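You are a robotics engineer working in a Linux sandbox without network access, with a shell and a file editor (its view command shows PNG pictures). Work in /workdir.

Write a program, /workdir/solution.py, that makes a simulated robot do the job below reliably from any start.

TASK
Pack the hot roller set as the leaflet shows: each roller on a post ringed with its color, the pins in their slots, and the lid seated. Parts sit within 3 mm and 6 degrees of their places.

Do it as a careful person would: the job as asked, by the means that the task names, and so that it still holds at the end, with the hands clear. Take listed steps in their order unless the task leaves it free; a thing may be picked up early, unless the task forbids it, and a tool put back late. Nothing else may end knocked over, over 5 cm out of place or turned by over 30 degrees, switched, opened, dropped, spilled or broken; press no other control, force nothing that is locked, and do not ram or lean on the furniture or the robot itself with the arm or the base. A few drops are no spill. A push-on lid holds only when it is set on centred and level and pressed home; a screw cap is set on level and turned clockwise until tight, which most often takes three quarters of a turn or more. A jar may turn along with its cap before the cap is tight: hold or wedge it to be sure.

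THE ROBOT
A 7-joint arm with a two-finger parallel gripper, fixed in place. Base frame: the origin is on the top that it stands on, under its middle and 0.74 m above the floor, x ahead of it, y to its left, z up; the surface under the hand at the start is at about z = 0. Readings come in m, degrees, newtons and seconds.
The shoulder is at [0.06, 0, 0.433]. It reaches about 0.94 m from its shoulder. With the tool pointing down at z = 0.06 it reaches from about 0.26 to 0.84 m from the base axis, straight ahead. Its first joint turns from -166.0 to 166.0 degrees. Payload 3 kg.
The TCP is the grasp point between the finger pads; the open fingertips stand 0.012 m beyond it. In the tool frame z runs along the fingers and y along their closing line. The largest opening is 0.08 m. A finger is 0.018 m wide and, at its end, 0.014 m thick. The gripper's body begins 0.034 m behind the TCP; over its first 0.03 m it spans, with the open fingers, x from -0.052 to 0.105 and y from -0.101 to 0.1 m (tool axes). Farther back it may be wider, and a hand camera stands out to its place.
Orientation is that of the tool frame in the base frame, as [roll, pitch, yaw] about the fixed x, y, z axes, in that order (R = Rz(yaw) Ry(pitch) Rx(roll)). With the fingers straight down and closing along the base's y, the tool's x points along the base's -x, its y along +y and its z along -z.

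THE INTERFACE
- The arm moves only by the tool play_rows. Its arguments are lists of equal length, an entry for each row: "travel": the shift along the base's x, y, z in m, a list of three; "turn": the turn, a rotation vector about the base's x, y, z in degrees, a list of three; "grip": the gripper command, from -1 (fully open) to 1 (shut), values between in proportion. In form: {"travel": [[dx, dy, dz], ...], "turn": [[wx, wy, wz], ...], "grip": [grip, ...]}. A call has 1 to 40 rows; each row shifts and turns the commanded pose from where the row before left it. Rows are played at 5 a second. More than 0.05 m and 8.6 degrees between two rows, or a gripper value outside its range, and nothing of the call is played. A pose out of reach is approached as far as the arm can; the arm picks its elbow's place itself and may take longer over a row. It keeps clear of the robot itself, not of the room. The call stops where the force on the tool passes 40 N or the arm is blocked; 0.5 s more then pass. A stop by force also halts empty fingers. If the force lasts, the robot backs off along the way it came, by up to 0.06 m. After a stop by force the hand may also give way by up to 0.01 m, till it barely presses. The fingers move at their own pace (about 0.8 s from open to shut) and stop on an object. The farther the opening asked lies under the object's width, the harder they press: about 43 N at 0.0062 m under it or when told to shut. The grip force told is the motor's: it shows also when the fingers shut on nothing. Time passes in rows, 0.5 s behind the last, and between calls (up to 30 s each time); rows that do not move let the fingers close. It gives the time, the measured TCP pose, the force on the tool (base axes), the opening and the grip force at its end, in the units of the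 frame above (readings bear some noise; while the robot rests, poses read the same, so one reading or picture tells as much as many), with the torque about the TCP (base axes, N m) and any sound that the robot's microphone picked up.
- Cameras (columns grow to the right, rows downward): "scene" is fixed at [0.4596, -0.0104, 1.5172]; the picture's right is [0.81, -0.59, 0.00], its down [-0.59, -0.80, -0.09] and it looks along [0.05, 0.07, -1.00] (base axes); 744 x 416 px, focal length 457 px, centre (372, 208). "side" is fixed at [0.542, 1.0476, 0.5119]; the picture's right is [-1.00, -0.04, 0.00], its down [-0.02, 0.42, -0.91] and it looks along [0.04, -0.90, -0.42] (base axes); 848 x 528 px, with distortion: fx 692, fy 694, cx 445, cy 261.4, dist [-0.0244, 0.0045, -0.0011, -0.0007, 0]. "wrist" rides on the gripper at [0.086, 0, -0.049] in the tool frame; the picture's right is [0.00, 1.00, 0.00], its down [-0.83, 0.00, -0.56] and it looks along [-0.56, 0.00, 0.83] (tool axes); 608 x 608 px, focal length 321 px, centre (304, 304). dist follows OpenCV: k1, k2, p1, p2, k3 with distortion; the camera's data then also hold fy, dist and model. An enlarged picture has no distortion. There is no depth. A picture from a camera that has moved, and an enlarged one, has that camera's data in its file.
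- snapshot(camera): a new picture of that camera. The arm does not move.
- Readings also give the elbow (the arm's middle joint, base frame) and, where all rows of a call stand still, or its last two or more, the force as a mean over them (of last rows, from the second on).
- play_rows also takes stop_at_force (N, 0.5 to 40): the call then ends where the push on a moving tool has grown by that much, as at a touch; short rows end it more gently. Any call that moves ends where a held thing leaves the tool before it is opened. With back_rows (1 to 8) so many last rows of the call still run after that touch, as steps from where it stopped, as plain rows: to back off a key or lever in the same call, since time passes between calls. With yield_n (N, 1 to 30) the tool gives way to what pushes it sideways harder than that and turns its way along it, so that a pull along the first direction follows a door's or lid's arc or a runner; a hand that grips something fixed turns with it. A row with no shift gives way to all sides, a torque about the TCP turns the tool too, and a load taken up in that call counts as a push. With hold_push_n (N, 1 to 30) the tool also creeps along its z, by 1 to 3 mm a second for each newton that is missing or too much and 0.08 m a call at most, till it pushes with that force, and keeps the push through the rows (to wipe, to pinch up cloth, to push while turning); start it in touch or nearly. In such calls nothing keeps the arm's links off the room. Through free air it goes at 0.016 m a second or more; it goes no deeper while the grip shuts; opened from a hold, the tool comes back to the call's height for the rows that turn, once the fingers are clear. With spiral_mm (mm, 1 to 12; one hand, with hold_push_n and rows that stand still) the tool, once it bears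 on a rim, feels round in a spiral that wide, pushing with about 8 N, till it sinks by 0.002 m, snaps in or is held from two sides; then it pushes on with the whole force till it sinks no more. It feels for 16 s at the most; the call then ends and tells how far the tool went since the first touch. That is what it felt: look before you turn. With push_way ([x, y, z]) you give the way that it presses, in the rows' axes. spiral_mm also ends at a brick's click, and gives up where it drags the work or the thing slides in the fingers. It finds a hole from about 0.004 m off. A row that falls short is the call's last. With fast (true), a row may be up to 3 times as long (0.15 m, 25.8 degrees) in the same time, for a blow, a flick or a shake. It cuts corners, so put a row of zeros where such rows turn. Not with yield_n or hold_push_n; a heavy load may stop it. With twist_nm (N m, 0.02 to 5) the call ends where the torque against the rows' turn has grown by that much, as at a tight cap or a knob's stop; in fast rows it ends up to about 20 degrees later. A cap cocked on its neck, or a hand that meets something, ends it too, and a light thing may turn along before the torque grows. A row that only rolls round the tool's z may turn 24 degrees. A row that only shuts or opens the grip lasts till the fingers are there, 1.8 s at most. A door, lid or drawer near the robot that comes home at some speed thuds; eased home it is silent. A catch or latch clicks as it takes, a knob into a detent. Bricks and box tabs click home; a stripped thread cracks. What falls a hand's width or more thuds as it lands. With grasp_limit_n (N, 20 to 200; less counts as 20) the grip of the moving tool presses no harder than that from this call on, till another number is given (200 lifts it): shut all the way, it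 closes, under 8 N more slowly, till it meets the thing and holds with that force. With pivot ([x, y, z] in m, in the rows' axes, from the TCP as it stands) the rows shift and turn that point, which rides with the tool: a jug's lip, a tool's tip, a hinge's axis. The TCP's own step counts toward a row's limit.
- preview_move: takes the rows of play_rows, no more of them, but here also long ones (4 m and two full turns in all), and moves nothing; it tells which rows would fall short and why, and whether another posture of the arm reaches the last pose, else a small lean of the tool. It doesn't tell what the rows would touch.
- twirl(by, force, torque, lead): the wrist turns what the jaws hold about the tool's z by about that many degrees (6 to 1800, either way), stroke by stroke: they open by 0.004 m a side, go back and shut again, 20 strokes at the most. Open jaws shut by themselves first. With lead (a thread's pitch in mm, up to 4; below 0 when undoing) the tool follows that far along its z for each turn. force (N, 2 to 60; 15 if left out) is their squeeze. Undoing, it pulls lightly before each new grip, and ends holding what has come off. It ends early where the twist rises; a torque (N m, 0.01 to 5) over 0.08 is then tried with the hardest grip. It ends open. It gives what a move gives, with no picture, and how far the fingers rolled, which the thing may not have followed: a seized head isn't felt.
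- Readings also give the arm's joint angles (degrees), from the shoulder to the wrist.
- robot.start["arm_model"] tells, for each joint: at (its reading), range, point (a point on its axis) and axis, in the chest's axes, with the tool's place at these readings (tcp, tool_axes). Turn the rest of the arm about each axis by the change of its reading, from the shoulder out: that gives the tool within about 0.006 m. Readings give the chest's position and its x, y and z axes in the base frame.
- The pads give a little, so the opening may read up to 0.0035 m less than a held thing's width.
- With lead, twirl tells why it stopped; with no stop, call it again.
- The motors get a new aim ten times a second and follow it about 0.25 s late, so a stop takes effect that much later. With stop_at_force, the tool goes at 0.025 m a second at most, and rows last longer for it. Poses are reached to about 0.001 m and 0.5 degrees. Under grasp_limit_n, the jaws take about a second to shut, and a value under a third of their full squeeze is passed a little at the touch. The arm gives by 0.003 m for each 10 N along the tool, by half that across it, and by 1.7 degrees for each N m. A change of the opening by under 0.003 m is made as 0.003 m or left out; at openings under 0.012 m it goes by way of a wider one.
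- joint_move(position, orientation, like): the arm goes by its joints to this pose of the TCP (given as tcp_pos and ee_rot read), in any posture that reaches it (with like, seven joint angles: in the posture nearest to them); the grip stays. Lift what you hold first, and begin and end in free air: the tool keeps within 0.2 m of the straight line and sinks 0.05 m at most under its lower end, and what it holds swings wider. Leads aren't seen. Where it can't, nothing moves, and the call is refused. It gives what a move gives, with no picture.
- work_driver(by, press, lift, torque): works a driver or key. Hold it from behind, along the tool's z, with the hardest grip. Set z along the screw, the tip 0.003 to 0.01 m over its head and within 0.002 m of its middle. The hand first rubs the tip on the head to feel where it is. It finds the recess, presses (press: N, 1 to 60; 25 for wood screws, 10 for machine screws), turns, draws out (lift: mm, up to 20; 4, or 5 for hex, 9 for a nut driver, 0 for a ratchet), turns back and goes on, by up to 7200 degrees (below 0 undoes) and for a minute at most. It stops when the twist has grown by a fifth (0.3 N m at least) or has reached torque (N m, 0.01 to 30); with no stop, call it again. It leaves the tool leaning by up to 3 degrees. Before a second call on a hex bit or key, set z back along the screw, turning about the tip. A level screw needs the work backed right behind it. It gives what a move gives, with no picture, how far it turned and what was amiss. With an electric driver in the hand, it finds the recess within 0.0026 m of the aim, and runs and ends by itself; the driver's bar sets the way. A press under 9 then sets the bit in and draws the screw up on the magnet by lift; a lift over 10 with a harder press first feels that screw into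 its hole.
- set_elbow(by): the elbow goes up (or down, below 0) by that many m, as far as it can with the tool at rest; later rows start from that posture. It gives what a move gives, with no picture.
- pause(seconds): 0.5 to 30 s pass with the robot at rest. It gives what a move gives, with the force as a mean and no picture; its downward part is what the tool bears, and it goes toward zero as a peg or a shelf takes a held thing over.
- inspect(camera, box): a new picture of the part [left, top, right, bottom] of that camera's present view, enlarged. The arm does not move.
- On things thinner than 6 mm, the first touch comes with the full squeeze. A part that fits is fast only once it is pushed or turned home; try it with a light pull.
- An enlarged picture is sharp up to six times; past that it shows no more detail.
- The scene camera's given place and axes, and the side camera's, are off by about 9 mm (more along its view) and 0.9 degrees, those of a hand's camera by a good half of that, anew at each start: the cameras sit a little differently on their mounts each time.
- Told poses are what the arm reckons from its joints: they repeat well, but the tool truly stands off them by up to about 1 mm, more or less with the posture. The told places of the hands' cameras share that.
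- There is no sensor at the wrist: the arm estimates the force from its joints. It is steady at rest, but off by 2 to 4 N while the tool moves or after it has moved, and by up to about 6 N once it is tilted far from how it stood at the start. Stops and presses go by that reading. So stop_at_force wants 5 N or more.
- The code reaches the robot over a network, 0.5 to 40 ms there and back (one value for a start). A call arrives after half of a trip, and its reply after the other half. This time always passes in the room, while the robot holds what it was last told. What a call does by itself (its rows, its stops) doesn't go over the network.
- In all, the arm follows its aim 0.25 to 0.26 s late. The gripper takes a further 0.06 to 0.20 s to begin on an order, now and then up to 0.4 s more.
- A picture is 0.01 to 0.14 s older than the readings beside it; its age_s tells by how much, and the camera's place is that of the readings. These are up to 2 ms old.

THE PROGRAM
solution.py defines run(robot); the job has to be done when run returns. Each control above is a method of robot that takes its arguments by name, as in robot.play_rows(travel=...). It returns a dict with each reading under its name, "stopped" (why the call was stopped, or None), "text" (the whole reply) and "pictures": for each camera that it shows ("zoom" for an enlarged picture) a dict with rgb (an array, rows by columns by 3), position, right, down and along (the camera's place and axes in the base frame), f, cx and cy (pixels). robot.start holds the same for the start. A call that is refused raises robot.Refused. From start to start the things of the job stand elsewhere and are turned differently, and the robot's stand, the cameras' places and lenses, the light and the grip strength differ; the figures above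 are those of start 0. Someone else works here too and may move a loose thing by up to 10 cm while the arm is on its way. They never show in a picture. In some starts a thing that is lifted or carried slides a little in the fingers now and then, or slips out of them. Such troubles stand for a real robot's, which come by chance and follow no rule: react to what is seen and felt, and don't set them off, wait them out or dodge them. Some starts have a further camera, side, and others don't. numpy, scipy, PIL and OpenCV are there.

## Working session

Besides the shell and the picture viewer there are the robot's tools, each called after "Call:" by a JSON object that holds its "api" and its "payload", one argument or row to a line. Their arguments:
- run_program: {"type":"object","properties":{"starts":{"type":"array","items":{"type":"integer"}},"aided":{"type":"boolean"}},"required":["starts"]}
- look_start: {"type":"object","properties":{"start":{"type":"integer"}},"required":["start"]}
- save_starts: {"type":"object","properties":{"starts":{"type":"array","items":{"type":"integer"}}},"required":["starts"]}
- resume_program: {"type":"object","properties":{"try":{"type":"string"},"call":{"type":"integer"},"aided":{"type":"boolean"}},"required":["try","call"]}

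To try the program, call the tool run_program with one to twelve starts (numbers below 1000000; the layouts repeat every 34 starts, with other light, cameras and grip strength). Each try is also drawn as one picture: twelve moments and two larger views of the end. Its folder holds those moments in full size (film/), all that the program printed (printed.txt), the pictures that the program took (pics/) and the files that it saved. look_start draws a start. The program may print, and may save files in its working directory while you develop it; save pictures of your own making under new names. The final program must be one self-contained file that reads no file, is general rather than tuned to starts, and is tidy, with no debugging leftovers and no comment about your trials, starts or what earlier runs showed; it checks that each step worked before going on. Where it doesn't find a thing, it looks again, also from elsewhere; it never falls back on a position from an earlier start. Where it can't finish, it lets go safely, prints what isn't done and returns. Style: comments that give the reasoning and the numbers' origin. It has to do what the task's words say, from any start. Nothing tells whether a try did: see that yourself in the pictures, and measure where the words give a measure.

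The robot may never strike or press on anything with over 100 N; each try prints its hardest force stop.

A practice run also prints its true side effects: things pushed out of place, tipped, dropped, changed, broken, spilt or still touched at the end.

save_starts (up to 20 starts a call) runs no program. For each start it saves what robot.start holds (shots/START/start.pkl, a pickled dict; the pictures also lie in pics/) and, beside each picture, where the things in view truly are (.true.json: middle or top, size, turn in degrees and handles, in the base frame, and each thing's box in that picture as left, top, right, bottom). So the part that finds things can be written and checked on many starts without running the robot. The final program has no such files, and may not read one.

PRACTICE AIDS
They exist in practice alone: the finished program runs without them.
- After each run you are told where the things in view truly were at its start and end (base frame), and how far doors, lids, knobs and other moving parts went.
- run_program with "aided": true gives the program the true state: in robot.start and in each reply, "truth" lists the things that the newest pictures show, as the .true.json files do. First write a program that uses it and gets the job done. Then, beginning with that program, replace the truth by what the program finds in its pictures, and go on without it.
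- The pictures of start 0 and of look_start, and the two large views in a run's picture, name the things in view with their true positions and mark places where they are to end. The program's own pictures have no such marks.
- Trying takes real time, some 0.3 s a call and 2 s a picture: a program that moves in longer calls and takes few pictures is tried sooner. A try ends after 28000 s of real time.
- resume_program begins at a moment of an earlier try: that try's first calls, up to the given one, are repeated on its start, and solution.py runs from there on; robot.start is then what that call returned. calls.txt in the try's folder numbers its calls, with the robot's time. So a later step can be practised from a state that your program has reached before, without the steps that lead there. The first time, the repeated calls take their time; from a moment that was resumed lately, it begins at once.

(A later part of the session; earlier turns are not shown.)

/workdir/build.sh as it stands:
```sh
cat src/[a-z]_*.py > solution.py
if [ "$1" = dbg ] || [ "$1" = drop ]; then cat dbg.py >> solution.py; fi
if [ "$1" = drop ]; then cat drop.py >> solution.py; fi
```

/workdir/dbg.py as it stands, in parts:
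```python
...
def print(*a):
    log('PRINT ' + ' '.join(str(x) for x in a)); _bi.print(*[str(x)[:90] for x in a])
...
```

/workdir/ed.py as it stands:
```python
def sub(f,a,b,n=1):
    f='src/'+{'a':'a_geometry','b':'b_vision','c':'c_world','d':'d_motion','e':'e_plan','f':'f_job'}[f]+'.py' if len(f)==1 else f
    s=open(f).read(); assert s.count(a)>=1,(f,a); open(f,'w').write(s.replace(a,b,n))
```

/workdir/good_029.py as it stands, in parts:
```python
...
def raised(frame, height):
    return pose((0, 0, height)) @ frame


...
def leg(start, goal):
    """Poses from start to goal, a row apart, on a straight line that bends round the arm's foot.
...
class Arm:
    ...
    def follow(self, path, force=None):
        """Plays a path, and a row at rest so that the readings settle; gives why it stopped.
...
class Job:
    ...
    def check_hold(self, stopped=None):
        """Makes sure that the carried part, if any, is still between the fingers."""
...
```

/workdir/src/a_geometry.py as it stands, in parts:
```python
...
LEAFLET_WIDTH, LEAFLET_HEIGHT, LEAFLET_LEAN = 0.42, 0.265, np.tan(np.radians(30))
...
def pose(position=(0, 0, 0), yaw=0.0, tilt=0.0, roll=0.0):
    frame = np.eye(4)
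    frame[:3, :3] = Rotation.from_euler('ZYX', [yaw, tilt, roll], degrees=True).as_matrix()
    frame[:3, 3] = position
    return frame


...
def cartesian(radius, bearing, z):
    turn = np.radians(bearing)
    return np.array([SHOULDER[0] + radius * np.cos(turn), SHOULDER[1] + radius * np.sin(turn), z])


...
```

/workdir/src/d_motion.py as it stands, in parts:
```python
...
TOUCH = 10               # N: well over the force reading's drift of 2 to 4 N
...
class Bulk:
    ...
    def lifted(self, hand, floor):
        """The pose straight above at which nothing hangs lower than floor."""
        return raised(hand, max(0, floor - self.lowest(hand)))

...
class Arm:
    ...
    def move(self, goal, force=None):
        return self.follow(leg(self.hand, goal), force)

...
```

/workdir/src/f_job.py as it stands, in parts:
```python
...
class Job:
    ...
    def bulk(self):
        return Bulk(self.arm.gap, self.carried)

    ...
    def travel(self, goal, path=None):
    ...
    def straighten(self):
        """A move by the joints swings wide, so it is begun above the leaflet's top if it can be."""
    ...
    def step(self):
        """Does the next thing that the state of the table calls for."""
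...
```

```bash
cd /workdir && python3 - <<'E'
from ed import sub
sub('f','''        with contextlib.suppress(Setback):
            self.travel(pose(cartesian(0.45, bearing, 0.38), bearing))
        with contextlib.suppress(self.robot.Refused):
''','''        try:
            self.travel(pose(cartesian(0.45, bearing, 0.38), bearing))
        except Setback:
            self.arm.move(self.bulk.lifted(self.arm.hand, LEAFLET_HEIGHT + 0.1), TOUCH)
        with contextlib.suppress(self.robot.Refused):
''')
sub('f','''        self.surveyed = False
''','''        self.surveyed = False
        self.stuck = False                   # the last step failed without the hand having moved
''')
sub('f','''        if self.arm.twisted:
            self.straighten()
''','''        if self.arm.twisted or self.stuck:
            self.straighten()
''')
sub('f','''            try:
                self.step()
            except (Setback, self.robot.Refused) as trouble:
                print(f'Setback: {trouble}.')
''','''            before = self.arm.hand
            try:
                self.step()
                self.stuck = False
            except (Setback, self.robot.Refused) as trouble:
                print(f'Setback: {trouble}.')
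                self.stuck = np.allclose(before, self.arm.hand, atol=0.002)
''')
E
grep -n "LEAFLET_HEIGHT" src/a_geometry.py
cat > solution.py <<'E'
def run(robot):
    print(robot.start['stopped'], robot.start['wrist_force'], robot.start['tcp_pos'])
E
```

```text
54:LEAFLET_WIDTH, LEAFLET_HEIGHT, LEAFLET_LEAN = 0.42, 0.265, np.tan(np.radians(30))
```

Call:
{"api": "resume_program", "payload": {
  "try": "029_start179",
  "call": 367
}}

```text
start 179: the program ran to its end; ended at 519 s after 0 calls; force stops 1, the hardest at 40 N; side effects: hr lid is still touched; picture: runs/031_start179/film.png
truly, at the start (base frame, m): roller heater middle [0.379, 0.023, 0.046], turned -51.0 degrees; jumbo roller middle [0.774, -0.263, 0.031], turned -73.0 degrees; jumbo roller middle [0.726, -0.049, 0.031], turned -106.0 degrees; jumbo roller middle [0.733, -0.162, 0.031], turned 174.0 degrees; jumbo roller middle [0.505, -0.171, 0.031], turned 131.0 degrees; large roller middle [0.573, -0.133, 0.031], turned 170.0 degrees; large roller middle [0.543, -0.385, 0.031], turned 78.0 degrees; large roller middle [0.527, 0.115, 0.031], turned -138.0 degrees; small roller middle [0.574, 0.038, 0.031], turned -6.0 degrees; small roller middle [0.458, 0.152, 0.031], turned -11.0 degrees; roller pin middle [0.223, 0.219, 0.035], turned -30.0 degrees; roller pin middle [0.238, 0.245, 0.035], turned -30.0 degrees; roller pin middle [0.253, 0.271, 0.035], turned -30.0 degrees; roller pin middle [0.266, 0.294, 0.035], turned -30.0 degrees; roller pin middle [0.281, 0.32, 0.035], turned -30.0 degrees; roller lid middle [0.078, 0.424, 0.051], turned 141.0 degrees
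truly, at the end (base frame, m): roller heater middle [0.379, 0.023, 0.046], turned -51.0 degrees; jumbo roller middle [0.403, 0.044, 0.077], turned -34.0 degrees; jumbo roller middle [0.369, 0.087, 0.077], turned -127.0 degrees; jumbo roller middle [0.439, 0.002, 0.077], turned 168.0 degrees; jumbo roller middle [0.334, 0.129, 0.077], turned -144.0 degrees; large roller middle [0.339, 0.017, 0.077], turned 149.0 degrees; large roller middle [0.31, 0.054, 0.077], turned 88.0 degrees; large roller middle [0.28, 0.09, 0.077], turned -174.0 degrees; small roller middle [0.367, -0.017, 0.077], turned -59.0 degrees; small roller middle [0.393, -0.049, 0.077], turned 150.0 degrees; roller pin middle [0.412, -0.095, 0.08], turned 129.0 degrees; roller pin middle [0.45, -0.065, 0.08], turned 129.0 degrees; roller pin middle [0.433, -0.079, 0.08], turned 129.0 degrees; roller pin middle [0.47, -0.048, 0.08], turned 129.0 degrees; roller pin middle [0.488, -0.033, 0.08], turned 129.0 degrees; roller lid middle [0.379, 0.025, 0.09], turned -51.0 degrees
stopped in row 4: the force on the tool changed by as much as was asked; the commanded pose now lies on the row's line, as far along as the tool got [-0.7, -1.9, -3.6] [0.3798, 0.0236, 0.137]
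```

Call:
{"api": "resume_program", "payload": {
  "try": "029_start179",
  "call": 224
}}

```text
start 179: the program ran to its end; ended at 306 s after 0 calls; force stops 0; side effects: none; picture: runs/032_start179/film.png
truly, at the start (base frame, m): roller heater middle [0.379, 0.023, 0.046], turned -51.0 degrees; jumbo roller middle [0.774, -0.263, 0.031], turned -73.0 degrees; jumbo roller middle [0.726, -0.049, 0.031], turned -106.0 degrees; jumbo roller middle [0.733, -0.162, 0.031], turned 174.0 degrees; jumbo roller middle [0.505, -0.171, 0.031], turned 131.0 degrees; large roller middle [0.573, -0.133, 0.031], turned 170.0 degrees; large roller middle [0.543, -0.385, 0.031], turned 78.0 degrees; large roller middle [0.527, 0.115, 0.031], turned -138.0 degrees; small roller middle [0.574, 0.038, 0.031], turned -6.0 degrees; small roller middle [0.458, 0.152, 0.031], turned -11.0 degrees; roller pin middle [0.223, 0.219, 0.035], turned -30.0 degrees; roller pin middle [0.238, 0.245, 0.035], turned -30.0 degrees; roller pin middle [0.253, 0.271, 0.035], turned -30.0 degrees; roller pin middle [0.266, 0.294, 0.035], turned -30.0 degrees; roller pin middle [0.281, 0.32, 0.035], turned -30.0 degrees; roller lid middle [0.078, 0.424, 0.051], turned 141.0 degrees
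truly, at the end (base frame, m): roller heater middle [0.379, 0.023, 0.046], turned -51.0 degrees; jumbo roller middle [0.403, 0.044, 0.077], turned -34.0 degrees; jumbo roller middle [0.369, 0.087, 0.077], turned -127.0 degrees; jumbo roller middle [0.439, 0.002, 0.077], turned 168.0 degrees; jumbo roller middle [0.334, 0.129, 0.077], turned -144.0 degrees; large roller middle [0.339, 0.017, 0.077], turned 149.0 degrees; large roller middle [0.31, 0.054, 0.077], turned 88.0 degrees; large roller middle [0.28, 0.09, 0.077], turned -174.0 degrees; small roller middle [0.367, -0.017, 0.077], turned -59.0 degrees; small roller middle [0.393, -0.049, 0.077], turned 150.0 degrees; roller pin middle [0.223, 0.219, 0.035], turned -30.0 degrees; roller pin middle [0.238, 0.245, 0.035], turned -30.0 degrees; roller pin middle [0.253, 0.271, 0.035], turned -30.0 degrees; roller pin middle [0.266, 0.294, 0.035], turned -30.0 degrees; roller pin middle [0.281, 0.32, 0.035], turned -30.0 degrees; roller lid middle [0.078, 0.424, 0.051], turned 141.0 degrees
None [1.8, -0.2, -0.7] [0.3673, -0.0167, 0.1678]
```

Call:
{"api": "resume_program", "payload": {
  "try": "029_start179",
  "call": 279
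}}

```text
start 179: the program ran to its end; ended at 390 s after 0 calls; force stops 0; side effects: none; picture: runs/033_start179/film.png
truly, at the start (base frame, m): roller heater middle [0.379, 0.023, 0.046], turned -51.0 degrees; jumbo roller middle [0.774, -0.263, 0.031], turned -73.0 degrees; jumbo roller middle [0.726, -0.049, 0.031], turned -106.0 degrees; jumbo roller middle [0.733, -0.162, 0.031], turned 174.0 degrees; jumbo roller middle [0.505, -0.171, 0.031], turned 131.0 degrees; large roller middle [0.573, -0.133, 0.031], turned 170.0 degrees; large roller middle [0.543, -0.385, 0.031], turned 78.0 degrees; large roller middle [0.527, 0.115, 0.031], turned -138.0 degrees; small roller middle [0.574, 0.038, 0.031], turned -6.0 degrees; small roller middle [0.458, 0.152, 0.031], turned -11.0 degrees; roller pin middle [0.223, 0.219, 0.035], turned -30.0 degrees; roller pin middle [0.238, 0.245, 0.035], turned -30.0 degrees; roller pin middle [0.253, 0.271, 0.035], turned -30.0 degrees; roller pin middle [0.266, 0.294, 0.035], turned -30.0 degrees; roller pin middle [0.281, 0.32, 0.035], turned -30.0 degrees; roller lid middle [0.078, 0.424, 0.051], turned 141.0 degrees
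truly, at the end (base frame, m): roller heater middle [0.379, 0.023, 0.046], turned -51.0 degrees; jumbo roller middle [0.403, 0.044, 0.077], turned -34.0 degrees; jumbo roller middle [0.369, 0.087, 0.077], turned -127.0 degrees; jumbo roller middle [0.439, 0.002, 0.077], turned 168.0 degrees; jumbo roller middle [0.334, 0.129, 0.077], turned -144.0 degrees; large roller middle [0.339, 0.017, 0.077], turned 149.0 degrees; large roller middle [0.31, 0.054, 0.077], turned 88.0 degrees; large roller middle [0.28, 0.09, 0.077], turned -174.0 degrees; small roller middle [0.367, -0.017, 0.077], turned -59.0 degrees; small roller middle [0.393, -0.049, 0.077], turned 150.0 degrees; roller pin middle [0.414, -0.094, 0.08], turned 129.0 degrees; roller pin middle [0.451, -0.064, 0.08], turned 129.0 degrees; roller pin middle [0.253, 0.272, 0.035], turned -30.0 degrees; roller pin middle [0.266, 0.295, 0.035], turned -30.0 degrees; roller pin middle [0.281, 0.321, 0.035], turned -30.0 degrees; roller lid middle [0.078, 0.424, 0.051], turned 141.0 degrees
None [0.0, -1.2, -0.5] [0.504, -0.0714, 0.3802]
```

Call:
{"api": "resume_program", "payload": {
  "try": "029_start179",
  "call": 356
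}}

```text
start 179: the program ran to its end; ended at 499 s after 0 calls; force stops 0; side effects: none; picture: runs/034_start179/film.png
truly, at the start (base frame, m): roller heater middle [0.379, 0.023, 0.046], turned -51.0 degrees; jumbo roller middle [0.774, -0.263, 0.031], turned -73.0 degrees; jumbo roller middle [0.726, -0.049, 0.031], turned -106.0 degrees; jumbo roller middle [0.733, -0.162, 0.031], turned 174.0 degrees; jumbo roller middle [0.505, -0.171, 0.031], turned 131.0 degrees; large roller middle [0.573, -0.133, 0.031], turned 170.0 degrees; large roller middle [0.543, -0.385, 0.031], turned 78.0 degrees; large roller middle [0.527, 0.115, 0.031], turned -138.0 degrees; small roller middle [0.574, 0.038, 0.031], turned -6.0 degrees; small roller middle [0.458, 0.152, 0.031], turned -11.0 degrees; roller pin middle [0.223, 0.219, 0.035], turned -30.0 degrees; roller pin middle [0.238, 0.245, 0.035], turned -30.0 degrees; roller pin middle [0.253, 0.271, 0.035], turned -30.0 degrees; roller pin middle [0.266, 0.294, 0.035], turned -30.0 degrees; roller pin middle [0.281, 0.32, 0.035], turned -30.0 degrees; roller lid middle [0.078, 0.424, 0.051], turned 141.0 degrees
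truly, at the end (base frame, m): roller heater middle [0.379, 0.023, 0.046], turned -51.0 degrees; jumbo roller middle [0.403, 0.044, 0.077], turned -34.0 degrees; jumbo roller middle [0.369, 0.087, 0.077], turned -127.0 degrees; jumbo roller middle [0.439, 0.002, 0.077], turned 168.0 degrees; jumbo roller middle [0.334, 0.129, 0.077], turned -144.0 degrees; large roller middle [0.339, 0.017, 0.077], turned 149.0 degrees; large roller middle [0.31, 0.054, 0.077], turned 88.0 degrees; large roller middle [0.28, 0.09, 0.077], turned -174.0 degrees; small roller middle [0.367, -0.017, 0.077], turned -59.0 degrees; small roller middle [0.393, -0.049, 0.077], turned 150.0 degrees; roller pin middle [0.414, -0.094, 0.08], turned 129.0 degrees; roller pin middle [0.449, -0.065, 0.08], turned 129.0 degrees; roller pin middle [0.431, -0.08, 0.08], turned 129.0 degrees; roller pin middle [0.47, -0.047, 0.08], turned 129.0 degrees; roller pin middle [0.488, -0.033, 0.08], turned 129.0 degrees; roller lid middle [0.159, 0.479, 0.051], turned 141.0 degrees
None [0.7, 0.2, -0.1] [0.1606, 0.4791, 0.157]
```

Call:
{"api": "resume_program", "payload": {
  "try": "029_start179",
  "call": 360
}}

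```text
start 179: the program ran to its end; ended at 504 s after 0 calls; force stops 0; side effects: hr lid is still touched; picture: runs/035_start179/film.png
truly, at the start (base frame, m): roller heater middle [0.379, 0.023, 0.046], turned -51.0 degrees; jumbo roller middle [0.774, -0.263, 0.031], turned -73.0 degrees; jumbo roller middle [0.726, -0.049, 0.031], turned -106.0 degrees; jumbo roller middle [0.733, -0.162, 0.031], turned 174.0 degrees; jumbo roller middle [0.505, -0.171, 0.031], turned 131.0 degrees; large roller middle [0.573, -0.133, 0.031], turned 170.0 degrees; large roller middle [0.543, -0.385, 0.031], turned 78.0 degrees; large roller middle [0.527, 0.115, 0.031], turned -138.0 degrees; small roller middle [0.574, 0.038, 0.031], turned -6.0 degrees; small roller middle [0.458, 0.152, 0.031], turned -11.0 degrees; roller pin middle [0.223, 0.219, 0.035], turned -30.0 degrees; roller pin middle [0.238, 0.245, 0.035], turned -30.0 degrees; roller pin middle [0.253, 0.271, 0.035], turned -30.0 degrees; roller pin middle [0.266, 0.294, 0.035], turned -30.0 degrees; roller pin middle [0.281, 0.32, 0.035], turned -30.0 degrees; roller lid middle [0.078, 0.424, 0.051], turned 141.0 degrees
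truly, at the end (base frame, m): roller heater middle [0.379, 0.023, 0.046], turned -51.0 degrees; jumbo roller middle [0.403, 0.044, 0.077], turned -34.0 degrees; jumbo roller middle [0.369, 0.087, 0.077], turned -127.0 degrees; jumbo roller middle [0.439, 0.002, 0.077], turned 168.0 degrees; jumbo roller middle [0.334, 0.129, 0.077], turned -144.0 degrees; large roller middle [0.339, 0.017, 0.077], turned 149.0 degrees; large roller middle [0.31, 0.054, 0.077], turned 88.0 degrees; large roller middle [0.28, 0.09, 0.077], turned -174.0 degrees; small roller middle [0.367, -0.017, 0.077], turned -59.0 degrees; small roller middle [0.393, -0.049, 0.077], turned 150.0 degrees; roller pin middle [0.414, -0.094, 0.08], turned 129.0 degrees; roller pin middle [0.449, -0.065, 0.08], turned 129.0 degrees; roller pin middle [0.431, -0.08, 0.08], turned 129.0 degrees; roller pin middle [0.47, -0.047, 0.08], turned 129.0 degrees; roller pin middle [0.488, -0.033, 0.08], turned 129.0 degrees; roller lid middle [0.16, 0.479, 0.051], turned 142.0 degrees
None [1.2, 0.2, -0.1] [0.1596, 0.4796, 0.0979]
```

Call:
{"api": "resume_program", "payload": {
  "try": "029_start179",
  "call": 366
}}

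```text
start 179: the program ran to its end; ended at 515 s after 0 calls; force stops 0; side effects: hr lid is still touched; picture: runs/036_start179/film.png
truly, at the start (base frame, m): roller heater middle [0.379, 0.023, 0.046], turned -51.0 degrees; jumbo roller middle [0.774, -0.263, 0.031], turned -73.0 degrees; jumbo roller middle [0.726, -0.049, 0.031], turned -106.0 degrees; jumbo roller middle [0.733, -0.162, 0.031], turned 174.0 degrees; jumbo roller middle [0.505, -0.171, 0.031], turned 131.0 degrees; large roller middle [0.573, -0.133, 0.031], turned 170.0 degrees; large roller middle [0.543, -0.385, 0.031], turned 78.0 degrees; large roller middle [0.527, 0.115, 0.031], turned -138.0 degrees; small roller middle [0.574, 0.038, 0.031], turned -6.0 degrees; small roller middle [0.458, 0.152, 0.031], turned -11.0 degrees; roller pin middle [0.223, 0.219, 0.035], turned -30.0 degrees; roller pin middle [0.238, 0.245, 0.035], turned -30.0 degrees; roller pin middle [0.253, 0.271, 0.035], turned -30.0 degrees; roller pin middle [0.266, 0.294, 0.035], turned -30.0 degrees; roller pin middle [0.281, 0.32, 0.035], turned -30.0 degrees; roller lid middle [0.078, 0.424, 0.051], turned 141.0 degrees
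truly, at the end (base frame, m): roller heater middle [0.379, 0.023, 0.046], turned -51.0 degrees; jumbo roller middle [0.403, 0.044, 0.077], turned -34.0 degrees; jumbo roller middle [0.369, 0.087, 0.077], turned -127.0 degrees; jumbo roller middle [0.439, 0.002, 0.077], turned 168.0 degrees; jumbo roller middle [0.334, 0.129, 0.077], turned -144.0 degrees; large roller middle [0.339, 0.017, 0.077], turned 149.0 degrees; large roller middle [0.31, 0.054, 0.077], turned 88.0 degrees; large roller middle [0.28, 0.09, 0.077], turned -174.0 degrees; small roller middle [0.367, -0.017, 0.077], turned -59.0 degrees; small roller middle [0.393, -0.049, 0.077], turned 150.0 degrees; roller pin middle [0.414, -0.094, 0.08], turned 129.0 degrees; roller pin middle [0.449, -0.065, 0.08], turned 129.0 degrees; roller pin middle [0.431, -0.08, 0.08], turned 129.0 degrees; roller pin middle [0.47, -0.047, 0.08], turned 129.0 degrees; roller pin middle [0.488, -0.033, 0.08], turned 129.0 degrees; roller lid middle [0.378, 0.024, 0.166], turned -51.0 degrees
None [1.5, 1.2, -2.6] [0.3779, 0.0244, 0.2134]
```

```bash
cd /workdir && python3 - <<'E'
from ed import sub
sub('f','''            # The arm gives by 3 mm under 10 N, which presses the lid home.
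            press = 0.003 if kind == 'lid' else 0.001
            self.check_hold(arm.move(raised(goal, plan.drop - press), TOUCH))
''','''            # The arm gives by 3 mm under 10 N, which presses the lid home. The last 10 mm go in
            # short rows, for a soft touch.
            press = 0.003 if kind == 'lid' else 0.001
            last = [raised(goal, plan.drop + z) for z in np.linspace(0.01, -press, 9)]
            self.check_hold(arm.follow(leg(arm.hand, last[0]) + last[1:], TOUCH))
''')
E
sh build.sh && python3 -c "import solution" && awk 'length>100' solution.py | wc -l && diff good_029.py solution.py; cat chk.py
```

```text
0
1549a1550
>         self.stuck = False                   # the last step failed without the hand having moved
1579c1580
<         with contextlib.suppress(Setback):
---
>         try:
1580a1582,1583
>         except Setback:
>             self.arm.move(self.bulk.lifted(self.arm.hand, LEAFLET_HEIGHT + 0.1), TOUCH)
1664a1668
>         # The mount's error and that of the heater's first place add up to 25 mm, or 40 pixels.
1666c1670
<                                   reaches=(14, 10, 7, 5, 3, 2, 2), calibrate=True)
---
>                                   reaches=(40, 30, 22, 14, 10, 7, 5, 3, 2, 2), calibrate=True)
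1904c1908,1909
<             # The arm gives by 3 mm under 10 N, which presses the lid home.
---
>             # The arm gives by 3 mm under 10 N, which presses the lid home. The last 10 mm go in
>             # short rows, for a soft touch.
1906c1911,1912
<             self.check_hold(arm.move(raised(goal, plan.drop - press), TOUCH))
---
>             last = [raised(goal, plan.drop + z) for z in np.linspace(0.01, -press, 9)]
>             self.check_hold(arm.follow(leg(arm.hand, last[0]) + last[1:], TOUCH))
1960,1961d1965
<         if not self.surveyed:
<             return self.survey()
1964c1968
<         if self.arm.twisted:
---
>         if self.arm.twisted or self.stuck:
1965a1970,1971
>         if not self.surveyed:
>             return self.survey()
1984a1991
>             before = self.arm.hand
1986a1994
>                 self.stuck = False
1988a1997
>                 self.stuck = np.allclose(before, self.arm.hand, atol=0.002)
# offsets of the parts from their seats at the end, from the aided truth
import sys,glob,pickle,numpy as np, solution as S
for d in sorted(glob.glob(f'runs/{sys.argv[1]}_start*')):
    T=pickle.load(open(d+'/ctx.pkl','rb'))[-1]['truth']
    h=[t for t in T if 'heater' in t['name']]
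    if not h: print(d,'no heater'); continue
    H=S.pose((*h[0]['centre'][:2],0),h[0]['yaw']); out=[]
    for k,at in S.SEATS:
        c=S.apply(H,np.add(at,(0,0,.051 if k=='lid' else .031)))
        t=min([t for t in T if k in t['name']],key=lambda t:np.linalg.norm(t['centre']-c),default=None)
        out.append('-' if t is None else '%.1f/%d'%(1000*np.linalg.norm(t['centre']-c),t['tilt']))
    print(d[5:],' '.join(out))
```

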